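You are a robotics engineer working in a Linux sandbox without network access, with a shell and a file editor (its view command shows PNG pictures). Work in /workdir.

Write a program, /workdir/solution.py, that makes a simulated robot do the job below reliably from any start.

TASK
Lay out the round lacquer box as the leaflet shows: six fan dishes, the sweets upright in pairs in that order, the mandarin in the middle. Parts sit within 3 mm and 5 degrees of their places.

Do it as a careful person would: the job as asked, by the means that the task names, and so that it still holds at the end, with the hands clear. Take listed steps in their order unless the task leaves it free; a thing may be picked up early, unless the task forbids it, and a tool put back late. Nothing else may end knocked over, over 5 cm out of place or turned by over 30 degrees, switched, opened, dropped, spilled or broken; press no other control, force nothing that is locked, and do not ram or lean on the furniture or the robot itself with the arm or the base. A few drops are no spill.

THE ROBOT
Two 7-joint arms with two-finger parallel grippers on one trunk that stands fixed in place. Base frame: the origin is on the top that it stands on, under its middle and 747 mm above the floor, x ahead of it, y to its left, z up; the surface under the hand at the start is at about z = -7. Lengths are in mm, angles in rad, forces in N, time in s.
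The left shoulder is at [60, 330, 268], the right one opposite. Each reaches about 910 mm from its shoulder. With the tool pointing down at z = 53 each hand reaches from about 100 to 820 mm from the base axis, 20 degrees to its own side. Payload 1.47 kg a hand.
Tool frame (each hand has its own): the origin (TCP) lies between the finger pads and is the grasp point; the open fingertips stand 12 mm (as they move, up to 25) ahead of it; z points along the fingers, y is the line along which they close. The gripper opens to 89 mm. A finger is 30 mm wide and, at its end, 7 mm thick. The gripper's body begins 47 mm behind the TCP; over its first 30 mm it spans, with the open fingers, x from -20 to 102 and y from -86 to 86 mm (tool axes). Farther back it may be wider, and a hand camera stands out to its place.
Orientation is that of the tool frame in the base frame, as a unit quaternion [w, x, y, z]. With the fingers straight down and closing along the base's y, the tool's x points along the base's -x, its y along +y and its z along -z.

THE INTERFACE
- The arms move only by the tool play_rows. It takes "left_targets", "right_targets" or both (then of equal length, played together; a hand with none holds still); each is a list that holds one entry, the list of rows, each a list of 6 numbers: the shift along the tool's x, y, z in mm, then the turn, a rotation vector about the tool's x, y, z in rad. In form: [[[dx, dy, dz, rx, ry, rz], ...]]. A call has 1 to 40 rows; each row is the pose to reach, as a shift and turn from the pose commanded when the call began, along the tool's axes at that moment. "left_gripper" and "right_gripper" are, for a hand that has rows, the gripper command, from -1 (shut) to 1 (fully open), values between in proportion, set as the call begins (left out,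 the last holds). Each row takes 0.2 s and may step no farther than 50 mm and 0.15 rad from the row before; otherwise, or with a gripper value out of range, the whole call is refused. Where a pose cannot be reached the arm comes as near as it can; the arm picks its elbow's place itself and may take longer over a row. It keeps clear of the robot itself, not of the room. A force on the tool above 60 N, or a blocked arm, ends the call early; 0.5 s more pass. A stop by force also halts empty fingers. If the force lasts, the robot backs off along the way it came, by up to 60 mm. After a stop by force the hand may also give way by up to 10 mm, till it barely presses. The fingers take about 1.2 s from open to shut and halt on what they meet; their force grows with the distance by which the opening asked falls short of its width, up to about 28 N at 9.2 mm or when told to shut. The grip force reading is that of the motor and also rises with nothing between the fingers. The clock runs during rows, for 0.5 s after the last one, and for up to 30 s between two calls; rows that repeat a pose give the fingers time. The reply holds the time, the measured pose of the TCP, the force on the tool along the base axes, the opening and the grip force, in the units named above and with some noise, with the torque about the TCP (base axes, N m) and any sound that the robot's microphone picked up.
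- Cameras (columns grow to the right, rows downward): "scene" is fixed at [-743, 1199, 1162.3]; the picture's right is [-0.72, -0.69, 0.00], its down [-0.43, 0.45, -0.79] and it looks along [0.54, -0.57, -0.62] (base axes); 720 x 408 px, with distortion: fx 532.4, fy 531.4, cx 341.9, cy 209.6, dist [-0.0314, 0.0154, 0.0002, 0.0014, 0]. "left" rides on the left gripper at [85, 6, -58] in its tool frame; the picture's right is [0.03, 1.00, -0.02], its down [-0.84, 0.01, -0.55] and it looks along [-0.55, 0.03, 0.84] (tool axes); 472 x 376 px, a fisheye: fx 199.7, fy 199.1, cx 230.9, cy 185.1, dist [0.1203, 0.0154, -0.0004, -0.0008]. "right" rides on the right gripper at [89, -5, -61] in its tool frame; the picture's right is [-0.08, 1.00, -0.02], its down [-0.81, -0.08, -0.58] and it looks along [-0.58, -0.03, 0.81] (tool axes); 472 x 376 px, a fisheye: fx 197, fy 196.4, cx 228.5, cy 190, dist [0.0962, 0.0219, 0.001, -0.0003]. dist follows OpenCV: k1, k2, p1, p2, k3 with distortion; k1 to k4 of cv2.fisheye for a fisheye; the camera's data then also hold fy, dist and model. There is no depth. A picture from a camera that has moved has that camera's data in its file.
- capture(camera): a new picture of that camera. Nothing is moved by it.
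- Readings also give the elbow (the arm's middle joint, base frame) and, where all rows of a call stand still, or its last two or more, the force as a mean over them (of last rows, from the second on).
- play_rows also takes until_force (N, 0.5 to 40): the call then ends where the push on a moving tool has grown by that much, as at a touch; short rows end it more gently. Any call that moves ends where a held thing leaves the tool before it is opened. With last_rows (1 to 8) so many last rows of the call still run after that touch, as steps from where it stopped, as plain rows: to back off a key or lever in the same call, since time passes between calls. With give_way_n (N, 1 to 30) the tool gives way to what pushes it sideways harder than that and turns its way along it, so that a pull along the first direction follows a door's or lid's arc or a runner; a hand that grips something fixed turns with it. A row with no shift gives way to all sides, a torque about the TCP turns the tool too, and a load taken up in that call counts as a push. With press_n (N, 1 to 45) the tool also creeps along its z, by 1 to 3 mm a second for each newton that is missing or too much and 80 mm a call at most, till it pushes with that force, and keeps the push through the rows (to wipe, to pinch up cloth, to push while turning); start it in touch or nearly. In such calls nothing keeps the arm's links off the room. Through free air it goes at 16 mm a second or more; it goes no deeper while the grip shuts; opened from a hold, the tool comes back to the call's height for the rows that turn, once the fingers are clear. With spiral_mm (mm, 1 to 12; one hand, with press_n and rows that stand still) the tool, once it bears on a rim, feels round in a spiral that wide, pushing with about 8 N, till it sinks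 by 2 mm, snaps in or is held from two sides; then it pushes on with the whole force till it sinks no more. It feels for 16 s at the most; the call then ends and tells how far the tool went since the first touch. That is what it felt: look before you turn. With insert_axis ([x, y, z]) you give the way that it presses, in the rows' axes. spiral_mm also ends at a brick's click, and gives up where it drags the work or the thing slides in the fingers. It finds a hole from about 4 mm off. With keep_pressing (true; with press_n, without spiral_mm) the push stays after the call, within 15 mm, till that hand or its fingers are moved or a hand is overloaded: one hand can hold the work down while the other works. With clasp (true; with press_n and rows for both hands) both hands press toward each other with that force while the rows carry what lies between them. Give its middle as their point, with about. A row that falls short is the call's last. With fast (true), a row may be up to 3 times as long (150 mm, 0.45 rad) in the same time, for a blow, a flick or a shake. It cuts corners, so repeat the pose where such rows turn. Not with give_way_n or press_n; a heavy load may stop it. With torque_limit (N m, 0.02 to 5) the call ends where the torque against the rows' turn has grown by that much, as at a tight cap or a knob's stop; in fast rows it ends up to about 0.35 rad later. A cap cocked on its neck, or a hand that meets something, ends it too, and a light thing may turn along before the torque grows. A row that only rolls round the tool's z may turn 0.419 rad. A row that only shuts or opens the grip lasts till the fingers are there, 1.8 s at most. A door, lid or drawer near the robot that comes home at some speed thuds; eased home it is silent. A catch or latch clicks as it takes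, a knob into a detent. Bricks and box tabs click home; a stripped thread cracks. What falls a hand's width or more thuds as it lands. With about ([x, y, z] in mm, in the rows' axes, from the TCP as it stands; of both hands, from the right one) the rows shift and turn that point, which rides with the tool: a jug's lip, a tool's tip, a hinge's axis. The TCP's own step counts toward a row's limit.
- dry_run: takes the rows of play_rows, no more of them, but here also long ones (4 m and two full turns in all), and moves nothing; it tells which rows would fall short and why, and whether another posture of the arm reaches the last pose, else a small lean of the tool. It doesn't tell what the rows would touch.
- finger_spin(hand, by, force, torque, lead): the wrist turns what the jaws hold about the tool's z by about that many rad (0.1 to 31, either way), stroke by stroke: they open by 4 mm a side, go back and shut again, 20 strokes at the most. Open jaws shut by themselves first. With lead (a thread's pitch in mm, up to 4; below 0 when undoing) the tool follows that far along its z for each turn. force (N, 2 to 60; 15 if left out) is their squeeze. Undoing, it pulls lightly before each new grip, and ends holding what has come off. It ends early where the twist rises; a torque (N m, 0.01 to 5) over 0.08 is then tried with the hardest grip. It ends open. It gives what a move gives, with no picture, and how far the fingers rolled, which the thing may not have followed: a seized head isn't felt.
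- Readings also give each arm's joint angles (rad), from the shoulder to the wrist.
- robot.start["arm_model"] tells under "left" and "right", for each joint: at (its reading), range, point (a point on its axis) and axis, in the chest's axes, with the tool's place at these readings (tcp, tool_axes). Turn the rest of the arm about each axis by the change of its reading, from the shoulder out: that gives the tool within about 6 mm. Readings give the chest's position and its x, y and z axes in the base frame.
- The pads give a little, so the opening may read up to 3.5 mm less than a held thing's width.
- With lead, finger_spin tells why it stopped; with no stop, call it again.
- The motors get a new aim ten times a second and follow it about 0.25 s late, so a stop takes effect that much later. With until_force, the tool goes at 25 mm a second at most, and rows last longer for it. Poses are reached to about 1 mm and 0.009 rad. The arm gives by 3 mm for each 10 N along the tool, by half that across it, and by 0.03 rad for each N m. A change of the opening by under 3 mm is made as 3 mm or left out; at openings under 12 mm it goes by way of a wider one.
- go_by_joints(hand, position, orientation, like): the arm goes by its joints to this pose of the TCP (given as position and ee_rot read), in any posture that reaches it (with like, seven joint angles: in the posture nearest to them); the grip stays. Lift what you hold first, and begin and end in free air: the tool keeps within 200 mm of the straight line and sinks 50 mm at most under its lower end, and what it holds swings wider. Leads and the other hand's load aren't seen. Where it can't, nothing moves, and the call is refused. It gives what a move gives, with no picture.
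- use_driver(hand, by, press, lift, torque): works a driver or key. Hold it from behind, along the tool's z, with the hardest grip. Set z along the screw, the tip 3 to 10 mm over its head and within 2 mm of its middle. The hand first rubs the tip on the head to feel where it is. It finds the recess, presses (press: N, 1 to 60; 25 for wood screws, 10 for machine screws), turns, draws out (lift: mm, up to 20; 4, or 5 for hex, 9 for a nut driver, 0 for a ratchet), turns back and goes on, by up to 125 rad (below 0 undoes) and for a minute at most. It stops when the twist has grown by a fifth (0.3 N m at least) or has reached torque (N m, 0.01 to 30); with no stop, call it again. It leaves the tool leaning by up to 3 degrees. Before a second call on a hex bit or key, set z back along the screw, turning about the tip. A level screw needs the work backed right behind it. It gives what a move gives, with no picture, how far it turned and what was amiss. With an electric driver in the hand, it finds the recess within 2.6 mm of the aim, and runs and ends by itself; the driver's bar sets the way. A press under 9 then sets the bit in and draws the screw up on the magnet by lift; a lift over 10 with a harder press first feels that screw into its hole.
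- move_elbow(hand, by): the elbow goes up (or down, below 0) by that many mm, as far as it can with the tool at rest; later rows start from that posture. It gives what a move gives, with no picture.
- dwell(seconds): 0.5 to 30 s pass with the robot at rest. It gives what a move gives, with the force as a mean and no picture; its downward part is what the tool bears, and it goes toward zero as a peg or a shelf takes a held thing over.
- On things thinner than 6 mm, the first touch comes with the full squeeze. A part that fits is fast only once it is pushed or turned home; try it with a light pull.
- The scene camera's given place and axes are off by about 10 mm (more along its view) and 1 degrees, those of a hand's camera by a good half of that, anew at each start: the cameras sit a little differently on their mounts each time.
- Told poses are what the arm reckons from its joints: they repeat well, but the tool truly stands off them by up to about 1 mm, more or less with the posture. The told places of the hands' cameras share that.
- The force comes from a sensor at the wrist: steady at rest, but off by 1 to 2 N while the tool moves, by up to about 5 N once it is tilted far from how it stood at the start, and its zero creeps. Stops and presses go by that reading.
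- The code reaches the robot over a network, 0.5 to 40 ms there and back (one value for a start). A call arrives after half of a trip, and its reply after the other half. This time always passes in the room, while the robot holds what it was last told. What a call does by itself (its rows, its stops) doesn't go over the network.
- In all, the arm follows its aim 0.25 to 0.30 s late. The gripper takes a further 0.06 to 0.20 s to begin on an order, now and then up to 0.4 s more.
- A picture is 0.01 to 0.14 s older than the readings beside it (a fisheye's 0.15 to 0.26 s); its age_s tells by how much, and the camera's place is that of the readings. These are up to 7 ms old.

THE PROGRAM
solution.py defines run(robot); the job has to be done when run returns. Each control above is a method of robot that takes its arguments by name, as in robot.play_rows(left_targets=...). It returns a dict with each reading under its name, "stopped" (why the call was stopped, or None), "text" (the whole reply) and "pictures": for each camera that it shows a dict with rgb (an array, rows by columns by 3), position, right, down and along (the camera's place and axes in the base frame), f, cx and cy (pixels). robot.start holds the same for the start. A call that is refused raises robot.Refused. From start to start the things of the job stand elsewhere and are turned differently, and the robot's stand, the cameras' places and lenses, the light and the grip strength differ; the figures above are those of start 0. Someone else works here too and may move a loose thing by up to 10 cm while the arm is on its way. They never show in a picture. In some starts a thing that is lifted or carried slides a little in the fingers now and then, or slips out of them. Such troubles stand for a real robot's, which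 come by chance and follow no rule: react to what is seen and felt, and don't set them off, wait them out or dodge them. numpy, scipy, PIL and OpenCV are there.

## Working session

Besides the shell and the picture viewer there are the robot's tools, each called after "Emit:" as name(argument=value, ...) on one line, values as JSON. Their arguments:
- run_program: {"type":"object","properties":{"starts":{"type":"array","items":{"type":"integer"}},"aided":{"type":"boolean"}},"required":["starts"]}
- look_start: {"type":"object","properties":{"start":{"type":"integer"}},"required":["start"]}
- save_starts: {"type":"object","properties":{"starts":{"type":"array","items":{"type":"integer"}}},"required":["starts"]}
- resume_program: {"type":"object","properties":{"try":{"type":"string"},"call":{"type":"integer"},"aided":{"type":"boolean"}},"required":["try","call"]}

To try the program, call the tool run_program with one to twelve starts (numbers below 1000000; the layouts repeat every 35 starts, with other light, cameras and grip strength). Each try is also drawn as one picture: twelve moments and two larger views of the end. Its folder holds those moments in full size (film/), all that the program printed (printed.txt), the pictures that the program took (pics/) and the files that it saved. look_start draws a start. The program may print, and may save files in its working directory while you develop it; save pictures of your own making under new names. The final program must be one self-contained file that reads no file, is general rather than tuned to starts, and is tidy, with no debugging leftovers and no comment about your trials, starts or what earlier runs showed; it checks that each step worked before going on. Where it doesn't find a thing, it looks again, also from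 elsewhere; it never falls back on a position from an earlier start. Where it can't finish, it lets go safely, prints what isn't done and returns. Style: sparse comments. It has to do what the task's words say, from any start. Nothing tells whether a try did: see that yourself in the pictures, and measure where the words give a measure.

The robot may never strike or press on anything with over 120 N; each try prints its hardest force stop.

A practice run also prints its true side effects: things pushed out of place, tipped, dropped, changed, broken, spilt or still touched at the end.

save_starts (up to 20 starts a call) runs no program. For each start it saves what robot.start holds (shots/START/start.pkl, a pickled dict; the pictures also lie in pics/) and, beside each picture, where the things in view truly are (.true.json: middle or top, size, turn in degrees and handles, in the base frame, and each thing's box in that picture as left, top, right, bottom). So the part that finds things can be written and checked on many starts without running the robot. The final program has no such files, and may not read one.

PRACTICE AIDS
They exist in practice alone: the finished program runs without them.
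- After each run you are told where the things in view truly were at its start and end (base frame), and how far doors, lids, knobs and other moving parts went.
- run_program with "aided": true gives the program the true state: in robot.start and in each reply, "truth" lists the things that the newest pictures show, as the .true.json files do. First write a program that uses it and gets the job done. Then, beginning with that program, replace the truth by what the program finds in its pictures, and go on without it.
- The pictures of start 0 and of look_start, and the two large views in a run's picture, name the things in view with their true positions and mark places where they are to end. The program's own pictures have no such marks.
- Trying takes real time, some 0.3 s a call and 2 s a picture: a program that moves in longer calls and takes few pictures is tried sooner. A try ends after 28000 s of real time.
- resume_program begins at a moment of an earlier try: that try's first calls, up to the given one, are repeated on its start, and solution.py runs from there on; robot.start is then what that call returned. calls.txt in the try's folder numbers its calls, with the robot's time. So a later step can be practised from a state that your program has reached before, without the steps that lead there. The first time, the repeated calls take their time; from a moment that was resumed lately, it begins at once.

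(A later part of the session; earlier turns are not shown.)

```bash
cd /workdir && cat src/g_plan.py src/h_job.py
```

```text
TILTS = (0.0, 0.2, 0.35, 0.5, 0.65, 0.85)
HOVER, CARRY = 60.0, 47.0
COST_LIMIT = 14.0


@dataclass(frozen=True, eq=False)
class Grasp:
    """How a part sits in the hand: its foot from the TCP and its yaw, both against the tool's yaw."""
    tilt: float
    offset: np.ndarray
    turn: float
    width: float
    tight: float
    loose: float
    cost: float

    def poses(self, hand, at, yaws):
        return hand.poses(at - turned(self.offset, yaws), yaws, self.tilt)

    def held(self, thing, tcp, yaw):
        return replace(thing, at=tcp + turned(self.offset, yaw), yaw=yaw + self.turn)


@dataclass(eq=False)
class Move:
    cost: float
    hand: Hand
    thing: Thing
    grasp: Grasp
    opening: float
    pick: np.ndarray
    target: Thing
    put: np.ndarray
    is_push: bool = False


def tilt_cost(tilt):
    return 2 * tilt + 10 * excess(tilt - 0.6)


def round_grasps(thing, firmer=0.0):
    """Sweets are held near one end of the pads, which keeps the fingers off the side wall of their dish."""
    shape, scale = thing.shape, thing.scale
    width = shape.width * scale
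    tight, loose = width - shape.squeeze - firmer, width + (8 if shape is MANDARIN else 1.1)
    for tilt in TILTS:
        for along in (0,) if shape is MANDARIN and tilt < 0.3 else (-9,) if tilt else (-8, 8):
            edge, rib = np.array([[along, 0, 0], [-RIB_HALF, 0, -RIB_START]] + tip_ahead(tight) * UP) @ tool_axes(0, tilt).T
            height = shape.grip_height * scale
            if shape is not MANDARIN:
                height = min(height, (DISH_HEIGHT - DISH_FLOOR) * scale - rib[2] + edge[2])
            yield Grasp(tilt, edge - height * UP, 0.0, width, tight, loose, tilt_cost(tilt))


def push_grasps(sweet):
    """A sweet against one pad. A ball is pushed above its dish's rim, a cookie with the rib just over it."""
    scale, is_ball = sweet.scale, sweet.shape is BALL
    width = scale * (BALL_AT_RIM if is_ball else sweet.shape.width)
    lowest = [-PLATE_HALF, 0, 0] if is_ball else [-RIB_HALF, 0, -RIB_START]
    for tilt, opening, side in product(TILTS, (width + 8, 70 * scale, FULLY_OPEN), (-1, 1)):
        for along in (-11.5,) if tilt else (-8, 0, 8):
            points = [[along, side * (opening - width) / 2, 0], lowest] + tip_ahead(opening) * UP
            middle, low = points @ tool_axes(0, tilt).T
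            offset = np.r_[middle[:2], low[2] - 0.5 - (DISH_HEIGHT - DISH_FLOOR) * scale]
            yield Grasp(tilt, offset, -side * np.pi / 2, opening, opening, opening, tilt_cost(tilt) + abs(along) / 30)


def dish_grasps(dish, to_box):
    """Across the dish, or else by one wall; on the way to the box, only by what will stand above it."""
    scale, deep = dish.scale, 9.0 if to_box else 13.0
    holds = [([-1.1, 0, DISH_HEIGHT], 0.0, 60.7, deep, 0.0)]
    holds += [(RIM_POINTS[k], bearing(RIM_NORMALS[k]), 5.0, depth, 3.5 if to_box else 2.0)
              for k, depth in ((7, deep), (15, deep), (23, deep), (54, 12.0), (73, 12.0))]
    for point, closing, width, depth, cost in holds:
        for tilt in TILTS:
            slope = max(np.tan(tilt), 1e-6)
            to_middle = (scale * depth * slope - min(30 * np.cos(tilt), scale * depth / slope)) / 2
            on_rim = tool_axes(0, tilt) @ [-15, 0, tip_ahead(scale * width - 2)] + [to_middle, 0, scale * depth]
            for turn in (np.pi / 2 - closing, -np.pi / 2 - closing):
                yield Grasp(tilt, on_rim - scale * turned(point, turn), turn, scale * width, scale * width - 10,
                            scale * width + 7, cost + 3 * tilt + 15 * excess(slope - depth / 30))


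def shortfall(gaps, wanted, leeway):
    return (excess(wanted - gaps.min(-1)) / leeway) ** 2


def stretch(hand, at):
    """How far a place is outside the ring in which a hand can take any roll."""
    return excess(np.abs(span(at - hand.base) - 440) - 190) / 15


def finger_points(opening):
    return np.concatenate(gripper_parts(opening)[:2])


class Planner:
    """Chooses hand, grasp, place and route by one cost: strain on the arm and nearness to anything."""

    def __init__(self, scene, hands):
        self.scene, self.hands = scene, hands
        self.failed, self.left_behind = [], []

    def risk(self, hand, poses, opening, bodies=()):
        bulk = hand.carried(poses, hand_bulk(opening))
        return (hand.strain(poses) + shortfall(stand_gap(bulk, hand.side), 16, 6) + shortfall(bulk[..., 2], 25, 4)
                + shortfall(nearest_gap(bodies, bulk, 10.0), 10, 3) + shortfall(self.scene.room.gap(bulk), 20, 9))

    def finger_risk(self, hand, poses, opening, bodies, wanted, leeway):
        fingers = hand.carried(poses, finger_points(opening))
        gaps = np.minimum(nearest_gap(bodies, fingers, wanted), stand_gap(fingers))
        return shortfall(gaps, wanted, leeway) + shortfall(gaps, 0, 0.25)

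    @staticmethod
    def misgiving(hand, poses, failed, breadth=1.0):
        """A cost for poses like those that have already failed."""
        return sum(weight * np.exp(-(((poses - pose) / [20, 20, 60, 0.3, 0.1] / breadth) ** 2).sum(-1))
                   for other, pose, weight in failed if other is hand)

    def route(self, hand, start, goal, opening, level, load=None, without=None):
        """Waypoints to a goal, at least as high as `level`, turning where there is room to."""
        a, b = hand.to_polar(start), hand.to_polar(goal)
        routes = []
        for lift in (0, 35, 80, 160, 230):
            up, over = (at_height(end, max(end[2], min(level + lift, HIGH))) for end in (a, b))
            routes.append([up, up, over, over])
            for share in (0.0, 0.5, 1.0):
                radius, azimuth = a[:2] + share * (b[:2] - a[:2])
                for via in (np.clip(radius, 280, 560), 260, 380, 500):
                    routes.append([up, np.r_[via, azimuth, up[2:]], np.r_[via, azimuth, over[2:]], over])
        routes = hand.from_polar(np.array([[a, *route, b] for route in routes]))
        points = finger_points(opening)[::8] if load is None else load
        bodies = self.scene.bodies(start[:3], without, 2000)
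        lengths = hand.effort(routes[:, :-1], routes[:, 1:]).sum(1) / 20
        lengths += excess(routes[:, 1, 2] - level) / (300 if load is None else 80)

        def risk(poses):
            low = hand.carried(poses, points)
            gaps = np.minimum(nearest_gap(bodies, low, 5.0), stand_gap(low, hand.side) - 5)
            return self.risk(hand, poses, opening) + shortfall(gaps, 5, 1.5) + shortfall(self.scene.room.gap(low), 10, 6)

        at_ends = risk(np.array([start, goal]))
        best, choice = np.inf, 0
        for index in np.argsort(lengths, kind="stable"):
            if lengths[index] < best:
                poses = hand.between(routes[index, :-1], routes[index, 1:], np.linspace(0, 1, 13)[1:]).reshape(-1, 5)
                excused = [cost * (span(poses - end) < 25) for cost, end in zip(at_ends, (start, goal))]
                cost = lengths[index] + excess(risk(poses) - np.maximum(*excused)).max()
                best, choice = min((best, choice), (cost, index))
        return list(routes[choice, 1:])

    def carry_route(self, hand, thing, grasp, start, put):
        level = CARRY * thing.scale - grasp.offset[2]
        outline = RIM_POINTS[::3] * [1, 1, 0] if thing.kind == "dish" else thing.shape.radius * CIRCLE[::6]
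        load = (grasp.offset + thing.scale * turned(outline, grasp.turn)) @ tool_axes(0, grasp.tilt)
        start = at_height(start, max(level, start[2]))
        return [start] + self.route(hand, start, at_height(put, level), grasp.width, level, load, thing)

    def stands(self, hand, ideal):
        """Poses beside some ideal ones from which to take a picture, and their costs."""
        shifts = np.concatenate([np.zeros((1, 3))] + [reach * CIRCLE[::9] for reach in (35, 80, 140, 210)])
        poses = ideal[:, None] + np.pad(shifts, ((0, 0), (0, 2)))
        costs = self.risk(hand, poses, FULLY_OPEN) + stretch(hand, poses[..., :3]) / 4 + span(shifts) / 60
        costs += shortfall(self.scene.room.gap(hand.carried(poses, lattice([-15, 15], [-50, 0, 50], [20]).reshape(-1, 3))), 10, 6)
        return poses.reshape(-1, 5), costs.ravel()

    def viewpoints(self, hand, at, height, turn):
        """Poses from which the hand's camera looks down on a place, and their costs."""
        yaws = turn + np.linspace(0, 2 * np.pi, 12, endpoint=False)
        return self.stands(hand, hand.poses(at * [1, 1, 0] + height * UP - tool_axes(yaws, 0.3) @ hand.mount[0], yaws, 0.3))

    def picks(self, hand, thing, grasp, yaws):
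        """The poses at which a part can be taken, with the best opening for each and its cost."""
        poses, bodies = grasp.poses(hand, thing.at, yaws), self.scene.bodies(thing.at, thing)
        openings = grasp.width + np.array([14, 8, 3])
        costs = np.array([self.finger_risk(hand, poses, opening, bodies, wanted, 1.2) + cost
                          for opening, wanted, cost in zip(openings, (3.0, 2.5, 0.5), (0, 0.4, 4))])
        cost = costs.min(0) + self.risk(hand, poses, openings[0], bodies) + self.misgiving(hand, poses, self.failed)
        return poses, openings[costs.argmin(0)], cost

    def puts(self, hand, thing, grasp, target):
        """The poses at which a part can be let go, and their costs."""
        bodies = self.scene.bodies(target.at, thing)
        if target.place and thing.kind != "dish":
            askew, inward, aside = lattice(np.radians(np.arange(-16, 17, 4)), np.arange(0.5, 3.1, 0.5), [0.4, 1.2]).reshape(-1, 3).T
            to_wall = target.yaw + target.place[1] * np.pi / 2
            at = target.at - inward[:, None] * unit(target.yaw) - aside[:, None] * unit(to_wall)
            poses = grasp.poses(hand, at, to_wall + askew + np.pi * (not grasp.tilt and grasp.offset[0] < 0))
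            rib = tool_axes(0, grasp.tilt)[2] @ [-RIB_HALF, 0, tip_ahead(grasp.tight) - RIB_START]
            poses = at_height(poses, target.at[2] + (DISH_HEIGHT - DISH_FLOOR) * thing.scale - rib)
            cost = (self.finger_risk(hand, raised(poses, 2.5), grasp.tight, bodies, 2.5, 1.0) + 0.1 * inward ** 2
                    + self.finger_risk(hand, raised(poses, 1.5), grasp.loose, bodies, 1.0, 1.0) + 0.3 * aside ** 2)
        else:
            yaws = np.array([target.yaw - grasp.turn]) if target.place else np.radians(np.arange(0, 360, 30))
            poses = grasp.poses(hand, target.at, yaws)
            cost = self.finger_risk(hand, poses, grasp.loose, bodies, 1.0, 0.8)
        return poses, cost + self.risk(hand, poses, grasp.loose, bodies) + self.misgiving(hand, poses, self.failed)

    def push_poses(self, hand, sweet, grasp, target, yaws):
        """Where pushes begin and end, and how far from its target each leaves the sweet."""
        ways = unit(yaws + grasp.turn)
        ends = sweet.at + excess(ways @ (target.at - sweet.at))[..., None] * ways
        return grasp.poses(hand, sweet.at - (2.0 if sweet.shape is BALL else 1.0) * ways, yaws), grasp.poses(hand, ends, yaws), span(ends - target.at)

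    def pushes(self, sweet, target):
        """Ways to push a sweet that is in its dish nearer to its place."""
        moves, bodies, error = [], self.scene.bodies(sweet.at, sweet, 150), target.at - sweet.at
        for hand, grasp in product(self.hands, push_grasps(sweet)):
            yaws = bearing(error) - grasp.turn + np.radians(np.arange(-56, 57, 7))
            starts, ends, rests = self.push_poses(hand, sweet, grasp, target, yaws)
            useful = (rests < span(error) - 0.4) & (hand.strain(starts) < COST_LIMIT)
            if useful.any():
                starts, ends = starts[useful], ends[useful]
                costs = (grasp.cost + 5 * rests[useful] / span(error) + self.risk(hand, starts, grasp.loose, bodies)
                         + self.misgiving(hand, starts, self.failed) + hand.effort(hand.pose, starts) / 40)
                for poses, leeway in ((starts, 0.8), (ends, 1.2)):
                    costs += self.finger_risk(hand, raised(poses, 1.5), grasp.loose, bodies, 2.0, leeway)
                moves += [Move(cost, hand, sweet, grasp, grasp.loose, start, target, end, True)
                          for cost, start, end in zip(costs, starts, ends) if cost < COST_LIMIT]
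        return moves

    def spare_places(self, thing, targets):
        """Free spots, on the table or for a sweet on the tray, from where some hand can go on to the box."""
        scene, spots = self.scene, level_grid(0, step=12).reshape(-1, 3)
        room = {"dish": 75, "mandarin": 50}.get(thing.kind, 30)
        if thing.kind in SWEETS:
            gaps = np.where(scene.tray_gap(spots) < -30, scene.set_gap(spots, thing), 0)
        else:
            gaps = np.min([scene.set_gap(spots, thing), scene.tray_gap(spots), stand_gap(spots), scene.room.gap(spots)], 0)

        onward = np.min([stretch(hand, spots) + min(stretch(hand, target.at) for target in targets)
                         for hand in self.hands], 0)
        costs = onward + excess(room - gaps) + span(spots - thing.at) / 200 + 99 * (span(spots - thing.at) < 25)
        places = []
        while len(places) < 5 and gaps[costs.argmin()] > room - 6:
            spot = spots[costs.argmin()]
            places.append(replace(thing, at=spot + scene.floor(spot) * UP, place=None))
            costs[span(spots - spot) < 50] = np.inf
        return places

    def moves(self, things, targets):
        """Ways to bring one of the parts to one of the targets."""
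        moves = []
        for hand, thing in product(self.hands, things):
            is_dish = thing.kind == "dish"
            firmer = 1.2 * min(2, sum(span(thing.at - at) < 5 for at in self.left_behind))
            for grasp in dish_grasps(thing, targets[0].place) if is_dish else round_grasps(thing, firmer):
                yaws = np.array([thing.yaw - grasp.turn]) if is_dish else np.radians(np.arange(0, 360, 7.5))
                yaws = yaws[hand.strain(grasp.poses(hand, thing.at, yaws)) < COST_LIMIT]
                if not len(yaws) or grasp.cost > COST_LIMIT:
                    continue
                picks, openings, pick_costs = self.picks(hand, thing, grasp, yaws)
                pick_costs += grasp.cost + hand.effort(hand.pose, picks) / 150 + span(thing.at - hand.base) / 1500
                for target in targets if pick_costs.min() < COST_LIMIT else []:
                    puts, put_costs = self.puts(hand, thing, grasp, target)
                    costs = pick_costs[:, None] + put_costs + hand.effort(picks[:, None], puts) / 80
                    moves += [Move(costs[k].min(), hand, thing, grasp, openings[k], picks[k], target, puts[costs[k].argmin()])
                              for k in np.argsort(costs.min(1))[:8]]
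        return [move for move in moves if move.cost < COST_LIMIT]

    def plan(self, things, targets):
        """Moves to a target and, where these are all awkward, to a handier spot first."""
        awkward = [min(stretch(hand, target.at) for hand in self.hands) for target in targets]
< truncated lines 266-367 >
        places = [box.place(key) for key in PLACES["mandarin"] + PLACES["dish"]]
        poses = np.array([[*place.at + tip_ahead(opening) * UP, np.pi, 0] for place in places])
        for touch in poses[np.argsort(self.planner.risk(hand, poses, opening) + (np.arange(7) > 0))]:
            if hand.out_of_reach(self.planner.approach(hand, raised(touch, 70)) + [raised(touch, -6)]) is None:
                break
        else:
            return self.hands[0].table
        self.go(raised(touch, 70))
        self.open_to(opening)
        hand.follow([raised(touch, 26)])
        if hand.lower(raised(touch, 4), 3.0) < 2:
            hand.lower(raised(touch, -6), 0.6)
        table = hand.position[2] - reach
        hand.follow([raised(touch, 70)])
        if abs(table - hand.table - box.at[2]) > 4.5:
            raise Trouble("the box was not felt where it was seen")
        return table

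    def prepare(self, attempt):
        scene, views = self.scene, self.survey(0.07 * attempt)
        at = find_box(views)
        if at is None:
            raise Trouble("the box was not found")
        scene.box, scene.tray, scene.things = Box(at, -np.pi / 2, 1.0), None, []
        for hand in self.hands:
            hand.wood = wood_chroma([view for view in views if view.hand is hand], scene.box)
        scene.tray = find_tray(views, scene.box)
        scene.room = Room(views, scene.covered)
        self.hands.sort(key=lambda hand: span(at - hand.base))
        for hand in self.hands:
            self.calibrate(hand)
        for view in views:
            view.correct(view.hand.mount_error)
        self.map_table(views if span(scene.box.at - at) < 15 else self.survey(0.0))

    def find_box(self, at, turn=0.0):
        if not self.scene.locate_box(self.inspect(at, 210, turn)):
            raise Trouble("the box was lost from sight")
        self.box_lost = False

    def map_table(self, views, turn=0.0):
        """Find the tray, all loose parts and the room around them."""
        scene, at = self.scene, find_box(views, self.scene.box.scale)
        if at is not None and span(at - scene.box.at) > 15:
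            self.find_box(at, turn)
        scene.tray = find_tray(views, scene.box) or scene.tray
        if scene.tray is None:
            raise Trouble("the tray was not found")
        for kind in ("dish", "mandarin"):
            scene.detect(views, kind, scene.box.at, 650)
        scene.room = Room(views, scene.covered)
        scene.detect(self.inspect(scene.tray.at, 240, turn), SWEETS[0], scene.tray.at, 170)

    def search(self, kind, attempt):
        """Look for a part where it may have got to, then over the whole table."""
        scene, unseen = self.scene, self.scene.unseen([kind])
        for at in self.hints.pop(kind, []):
            scene.detect(self.inspect(at, 220 + 5 * (attempt % 5), attempt), kind, at, 150)
            if len(scene.unseen([kind])) < len(unseen):
                return
        views = self.survey(0.07 * (attempt % 4))
        self.map_table(views, attempt)
        if len(scene.unseen([kind])) >= len(unseen):
            scene.detect(views, kind, scene.box.at, 800)

    def lose(self, thing, *places):
        self.scene.things.remove(thing)
        self.hints[thing.kind] = places

    def follow_box(self, views, held=()):
        if not self.scene.track_box(views, held):
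            self.box_lost = True
            raise Trouble("the box is not where it was")

    def measure(self, thing, near, opening):
        """Measure a part and its neighbours from straight above, with the hand near a pose. False if it is gone."""
        scene, hand, views = self.scene, self.hand, []
        poses, costs = self.planner.viewpoints(hand, thing.at, 175, hand.yaw(near))
        for wish in (hand.effort(poses, near) / 8, 2 * np.abs(np.abs(poses[:, 3] - near[3]) - 1.6)):
            views.append(self.look_from(poses, costs + wish, opening))
            if span(thing.at - scene.box.at) < BOX_RADIUS:
                self.follow_box(views)
            for other in sorted(scene.parts(thing.at, thing, 65), key=lambda other: other.kind != "dish"):
                scene.track(views, other)
            if scene.track(views, thing):
                return True
        return False

    # Moving things

    def choose(self, moves):
        """The cheapest of the moves that the arm can make."""
        refused = []
        for _ in range(min(len(moves), 16)):
            move = min(moves, key=lambda m: m.cost + np.sum(self.planner.misgiving(m.hand, np.array([m.pick, m.put]), refused)))
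            moves.remove(move)
            self.use(move.hand)
            short = move.hand.out_of_reach(self.planner.whole_way(move))
            if short is None:
                return move
            refused.append((move.hand, min((move.pick, move.put), key=lambda pose: span(pose - short)), 6.0))
        self.go(self.hand.rest)
        for hand in self.hands:
            hand.straighten()
        raise Trouble("no grasp is in reach")

    def close_in(self, move):
        if not self.measure(move.thing, move.pick, move.opening):
            self.lose(move.thing, move.thing.at)
            raise Trouble(f"the {move.thing.kind} is not where it was")

    def reach_down(self, move, pose, opening):
        """Bring the fingers down beside a part."""
        self.go(raised(pose, 35))
        self.open_to(opening)
        if self.hand.lower(pose, 2.0) > 2.5:
            self.planner.failed.append((self.hand, pose, 4.0))
            self.lose(move.thing, move.thing.at)
            raise Trouble(f"the fingers met something beside the {move.thing.kind}")

    def take(self, move):
        """Look at the part and grip it. False if the move has to be planned anew."""
        hand, thing, grasp, was = move.hand, move.thing, move.grasp, replace(move.thing)
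        self.close_in(move)
        yaw = hand.yaw(move.pick) + thing.yaw - was.yaw
        (pick,), (opening,), (cost,) = self.planner.picks(hand, thing, grasp, np.array([yaw]))
        if span(thing.at - was.at) > 8 or abs(pick[3] - move.pick[3]) > 0.2 or cost > move.cost + 2:
            return False
        self.reach_down(move, pick, opening)
        hand.settle_at(grasp.tight)
        astray = turned(pick[:3] + hand.table * UP - hand.position, -yaw) * [1, 0, 1]
        self.holding = replace(move, pick=pick, grasp=replace(grasp, offset=grasp.offset + astray))
        if not -7 < hand.opening - grasp.width < 3 or thing.kind == "dish" and not hand.clamps:
            self.planner.failed.append((hand, pick, 3.0))
            raise Trouble(f"the {thing.kind} is not squarely in the fingers")
        return True

    def carry(self, move):
        """Bring the part over its target. Returns the move as it now has to end."""
        planner, hand, thing, grasp, target = self.planner, move.hand, move.thing, move.grasp, move.target
        hand.follow(planner.carry_route(hand, thing, grasp, hand.pose, move.put), 30.0)
        if target.place is not None:
            self.follow_box([hand.look()], [grasp.held(thing, hand.pose[:3], hand.yaw(hand.pose))])
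            target = self.scene.target(target.place)
        puts, costs = planner.puts(hand, thing, grasp, target)
        put = puts[np.argmin(costs + 10 * (puts[:, 3] - move.put[3]) ** 2)]
        hand.follow([at_height(put, hand.pose[2])], 15.0)
        return replace(move, target=target, put=put)

    def seat(self, move, asides, slack):
        """Lower a part till it bears, trying a little aside where it or a finger catches on an edge."""
        hand = self.hand
        above = hand.lower(raised(move.put, 16), 3.0) + 16
        for aside in [[0, 0]] + asides if above < 24 else []:
            goal = move.put + np.r_[turned(np.r_[aside, 0], move.target.yaw), 0, 0]
            if any(aside):
                hand.follow([raised(hand.pose, 3), raised(goal, above + 3)], 5.0)
            above = hand.lower(raised(goal, -2), 1.2) - 2
            if move.thing.kind == "dish" and not hand.clamps:
                raise Trouble("the dish has slipped out")
            if above < slack:
                return
        self.planner.failed.append((hand, move.put, 1.5))
        raise Trouble(f"the {move.thing.kind} does not go into its place")

    def release_in_dish(self, grasp, scale):
        """Open far enough to free a sweet, but not so far that the dish hangs on the backs of the fingers."""
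        hand, room = self.hand, (DISH_OUTER - DISH_INNER - 2 * DISH_WALL) * scale - 2 * PLATE_THICK - 1.1
        hand.move(at_height(hand.pose, hand.position[2] - hand.table + 1.3), 2.0)
        for _ in range(3):
            hand.settle_at(grasp.loose)
            if grasp.width < hand.opening < room:
                return
            hand.settle_at(min(grasp.tight, hand.opening - 3))
        hand.settle_at(grasp.loose)

    def set_down(self, move):
        hand, thing, grasp, place = move.hand, move.thing, move.grasp, move.target.place
        if not place:
            self.seat(move, [], 10)
        elif thing.kind == "dish":
            self.seat(move, [[0, 1.3], [0, -1.3], [1.2, 0], [-1.2, 0]], 3.5)
        else:
            self.seat(move, [[-0.9, -0.9 * place[1]], [0.9, -0.9 * place[1]]], 4.5)
        if place and thing.kind != "dish":
            self.release_in_dish(grasp, thing.scale)
        else:
            hand.settle_at(grasp.loose + 1)
        self.holding, left = None, grasp.held(thing, hand.pose[:3], hand.yaw(hand.pose))
        thing.at, thing.yaw, thing.place = np.r_[left.at[:2], move.target.at[2]], left.yaw, place
        hand.move(raised(hand.pose, 14), 4.0)
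        hand.follow([raised(move.put, HOVER)])

    def transfer(self, move):
        thing = move.thing
        if self.take(move):
            origin = thing.at
            self.set_down(self.carry(self.holding))
            if not self.measure(thing, self.hand.pose, self.hand.opening):
                self.planner.left_behind.append(origin)
                self.lose(thing, origin, thing.at)
                raise Trouble(f"the {thing.kind} has not arrived")

    def push(self, move):
        hand, sweet, was = move.hand, move.thing, move.thing.at
        self.close_in(move)
        target = self.scene.target(sweet.place)
        start, end, rest = self.planner.push_poses(hand, sweet, move.grasp, target, hand.yaw(move.pick))
        if span(sweet.at - was) < 3 and rest < self.miss(sweet.place) - 0.2:
            self.reach_down(move, start, move.opening)
            if hand.move(end, 1.2):
                hand.move(end, 1.2)
            hand.move(raised(hand.between(end, start, 1.5 / span(end - start))[0], 12), 4.0)
            hand.follow([raised(end, HOVER)])
            sweet.at = move.grasp.held(sweet, end[:3], hand.yaw(end)).at
            self.close_in(move)

    def miss(self, key):
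        """How far the part at a place is off, in mm; a dish's turn counts 3 mm to 5 degrees."""
        thing, target = self.scene.placed(key), self.scene.target(key)
        turn = np.degrees(abs(wrapped(thing.yaw - target.yaw))) if thing.kind == "dish" else 0
        return max(span(thing.at - target.at), 0.6 * turn)

    def let_go(self):
        """Put whatever may be held back where it came from, or else down, and draw the hand up."""
        hand, move, self.holding = self.hand, self.holding, None
        if move:
            self.lose(move.thing, move.thing.at, hand.pose[:3])
            if hand.clamps or move.thing.kind != "dish":
                with suppress(*self.troubles):
                    if span(hand.pose - move.pick) > 3:
                        hand.follow(self.planner.carry_route(hand, move.thing, move.grasp, hand.pose, move.pick), 30.0)
                hand.lower(at_height(hand.pose, move.pick[2]), 1.5)
            hand.settle_at(max(move.grasp.loose, hand.opening + 3))
        hand.move(at_height(hand.pose, max(hand.pose[2], 90)), 15.0)

    def wrong(self, kind):
        """The places that need work. Each correction of a part makes the next one less worth while."""
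        tolerance = 2.2 if kind == "dish" else 1.5 if kind == "mandarin" else 1.2
        return [key for key in PLACES[kind] if not self.scene.placed(key)
                or self.miss(key) > tolerance + 0.35 * self.scene.placed(key).corrections]

    def step(self, kind, keys, attempt):
        """One move towards having parts of this kind at these places."""
        scene, planner = self.scene, self.planner
        if self.box_lost:
            self.find_box(scene.box.at, attempt)
        askew = next((scene.placed(key) for key in keys if scene.placed(key)), None)
        if kind in self.hints or not askew and not scene.loose(kind):
            return self.search(kind, attempt)
        if askew:
            askew.corrections += 1
            moves = planner.pushes(askew, scene.target(askew.place)) if kind in SWEETS else []
            if not moves and kind in SWEETS and self.miss(askew.place) < 2.7:
                return self.measure(askew, self.hand.pose, self.hand.opening)
            moves = moves or planner.plan([askew], [scene.target(askew.place)])
        else:
            moves = planner.plan(scene.loose(kind), [scene.target(key) for key in keys])
        move = self.choose(moves)
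        return self.push(move) if move.is_push else self.transfer(move)

    def fill(self, kind):
        """Work until all places of this kind hold their part."""
        for attempt in range(14 + 3 * len(PLACES[kind])):
            if not self.wrong(kind):
                return
            try:
                self.step(kind, self.wrong(kind), attempt)
            except self.troubles as trouble:
                print(f"Trying again: {trouble}")
                self.let_go()
        if not all(map(self.scene.placed, PLACES[kind])):
            raise Trouble(f"a {kind} could not be placed")

    def lay_out(self):
        for hand in self.hands:
            hand.follow([at_height(hand.pose, HIGH), hand.rest])
        for attempt in range(5):
            try:
                self.prepare(attempt)
                break
            except self.troubles as trouble:
                print(f"Looking again: {trouble}")
                self.let_go()
        else:
            raise Trouble("the set was not found")
        for kind in PLACES:
            self.fill(kind)
        views = self.inspect(self.scene.box.at, 230)
        self.scene.locate_box(views)
        for thing in self.scene.things:
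            self.scene.track(views, replace(thing))


def run(robot):
    job = Job(robot)
    try:
        job.lay_out()
    except job.troubles as trouble:
        print(f"Giving up: {trouble}")
    with suppress(*job.troubles):
        job.let_go()
        job.go(job.hand.rest)
    for kind, keys in PLACES.items():
        wrong = [key for key in keys if not job.scene.placed(key) or job.miss(key) > 3]
        if wrong:
            print(f"Not done: {kind}, {len(wrong)} of {len(keys)} not in place")
```

```bash
cd /workdir && sed -n 258,282p src/g_plan.py; sed -n 1,92p src/h_job.py
```

```text
                    costs = pick_costs[:, None] + put_costs + hand.effort(picks[:, None], puts) / 80
                    moves += [Move(costs[k].min(), hand, thing, grasp, openings[k], picks[k], target, puts[costs[k].argmin()])
                              for k in np.argsort(costs.min(1))[:8]]
        return [move for move in moves if move.cost < COST_LIMIT]

    def plan(self, things, targets):
        """Moves to a target and, where these are all awkward, to a handier spot first."""
        awkward = [min(stretch(hand, target.at) for hand in self.hands) for target in targets]
        if max(awkward) > 3:
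            targets = [targets[np.argmax(awkward)]]
        moves = self.moves(things, targets)
        for thing in things if min((move.cost for move in moves), default=np.inf) > 5 else []:
            for spare in self.spare_places(thing, targets):
                onward = min((move.cost for move in self.moves([spare], targets)), default=COST_LIMIT)
                moves += [replace(move, cost=move.cost + onward + 1) for move in self.moves([thing], [spare])]
        return moves

    def approach(self, hand, goal):
        return self.route(hand, hand.pose, goal, hand.opening, min(goal[2], 90)) if self.scene.room else [goal]

    def whole_way(self, move):
        carry = [] if move.is_push else self.carry_route(move.hand, move.thing, move.grasp, move.pick, move.put)
        return self.approach(move.hand, raised(move.pick, HOVER)) + [move.pick] + carry + [move.put]


class Job:
    def __init__(self, robot):
        self.robot = robot
        self.troubles = Trouble, robot.Refused
        self.hands = [Hand(robot, "right"), Hand(robot, "left")]
        self.scene = Scene()
        self.planner = Planner(self.scene, self.hands)
        self.hand = self.hands[0]
        self.holding = None
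        self.hints, self.box_lost = {}, False

    def use(self, hand):
        """Only one hand works at a time; the other waits out of the way."""
        if hand is not self.hand:
            self.go(self.hand.rest)
        self.hand = hand
        if hand.contorted:
            self.go(hand.rest)
            with suppress(self.robot.Refused):
                hand.straighten()

    def go(self, goal):
        self.hand.follow(self.planner.approach(self.hand, goal))

    def open_to(self, opening):
        if abs(opening - self.hand.opening) > 2:
            self.hand.open_to(opening)

    # Looking

    def look_from(self, poses, costs, opening=FULLY_OPEN):
        """A picture from the cheapest of these poses that the hand reaches."""
        hand, refused = self.hand, []
        for _ in range(10):
            pose = poses[np.argmin(costs + self.planner.misgiving(hand, poses, refused, 3.0))]
            if hand.out_of_reach(self.planner.approach(hand, pose) + [raised(pose, 15)]) is None:
                self.go(pose)
                self.open_to(opening)
                return hand.look()
            refused.append((hand, pose, 4.0))
        raise Trouble("no viewpoint is in reach")

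    def inspect(self, at, height, turn=0.0):
        """Two pictures from over a place, with the wrist rolled in between."""
        options = {hand: self.planner.viewpoints(hand, at, height, turn) for hand in self.hands}
        self.use(min(options, key=lambda hand: np.sort(options[hand][1])[:6].mean() + 0.5 * (hand is not self.hand)))
        poses, costs = options[self.hand]
        return [self.look_from(poses, costs + weight * np.abs(np.abs(poses[:, 3] - self.hand.pose[3]) - apart))
                for apart, weight in ((0.0, 0.1), (2.0, 2.0))]

    def survey(self, turn):
        """Pictures of the whole table from high up."""
        views = []
        for hand in self.hands:
            self.use(hand)
            self.go(hand.rest)
            self.open_to(FULLY_OPEN)
            for outward, radius in ((0.1 + turn, 400), (-0.85 + turn, 400), (-1.1 + turn, 240), (1.1, 400)):
                hand.follow([hand.overhead(outward, radius)])
                views.append(hand.look())
        return views

    def calibrate(self, hand):
        """Find how the hand's camera sits by looking at the box all round, and the table's height by touch."""
        self.use(hand)
        box = self.scene.box
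        views = [self.look_from(*self.planner.stands(hand, np.array([[*box.at[:2], *stand]])))
                 for stand in ((180, 2.8, 0.25), (100, 0.8, 0), (100, 2.3, 0), (100, 3.9, 0), (100, 5.5, 0), (170, 4.6, 0.3))]
        for scale in (1.0, 1.06, 0.94):
            at = find_box(views, scale)
            error, box, _ = fit_mount(views, np.zeros(6), Box(box.at if at is None else at, -np.pi / 2, scale), 6, (18, 12, 8, 4))
            box.yaw = box_yaw(views, box)
            error, box, share = fit_mount(views, error, box, 6, (3, 2))
            if share > 0.7:
                break
        else:
            raise Trouble("the box could not be measured")
        hand.table = self.feel_table(box)
        hand.mount_error, box, _ = fit_mount(views, error, replace(box, at=box.at * [1, 1, 0]), 0.02, (3, 2, 2))
        self.scene.box = replace(box, yaw=wrapped(box.yaw + np.pi / 2, SIXTH) - np.pi / 2)

    def feel_table(self, box):
        """The table's height in the base frame, from a light touch on the floor of the box."""
        hand, opening = self.hand, 16.0
        reach = BOX_FLOOR * box.scale + tip_ahead(opening)
        places = [box.place(key) for key in PLACES["mandarin"] + PLACES["dish"]]
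        poses = np.array([[*place.at + tip_ahead(opening) * UP, np.pi, 0] for place in places])
        for touch in poses[np.argsort(self.planner.risk(hand, poses, opening) + (np.arange(7) > 0))]:
            if hand.out_of_reach(self.planner.approach(hand, raised(touch, 70)) + [raised(touch, -6)]) is None:
                break
```

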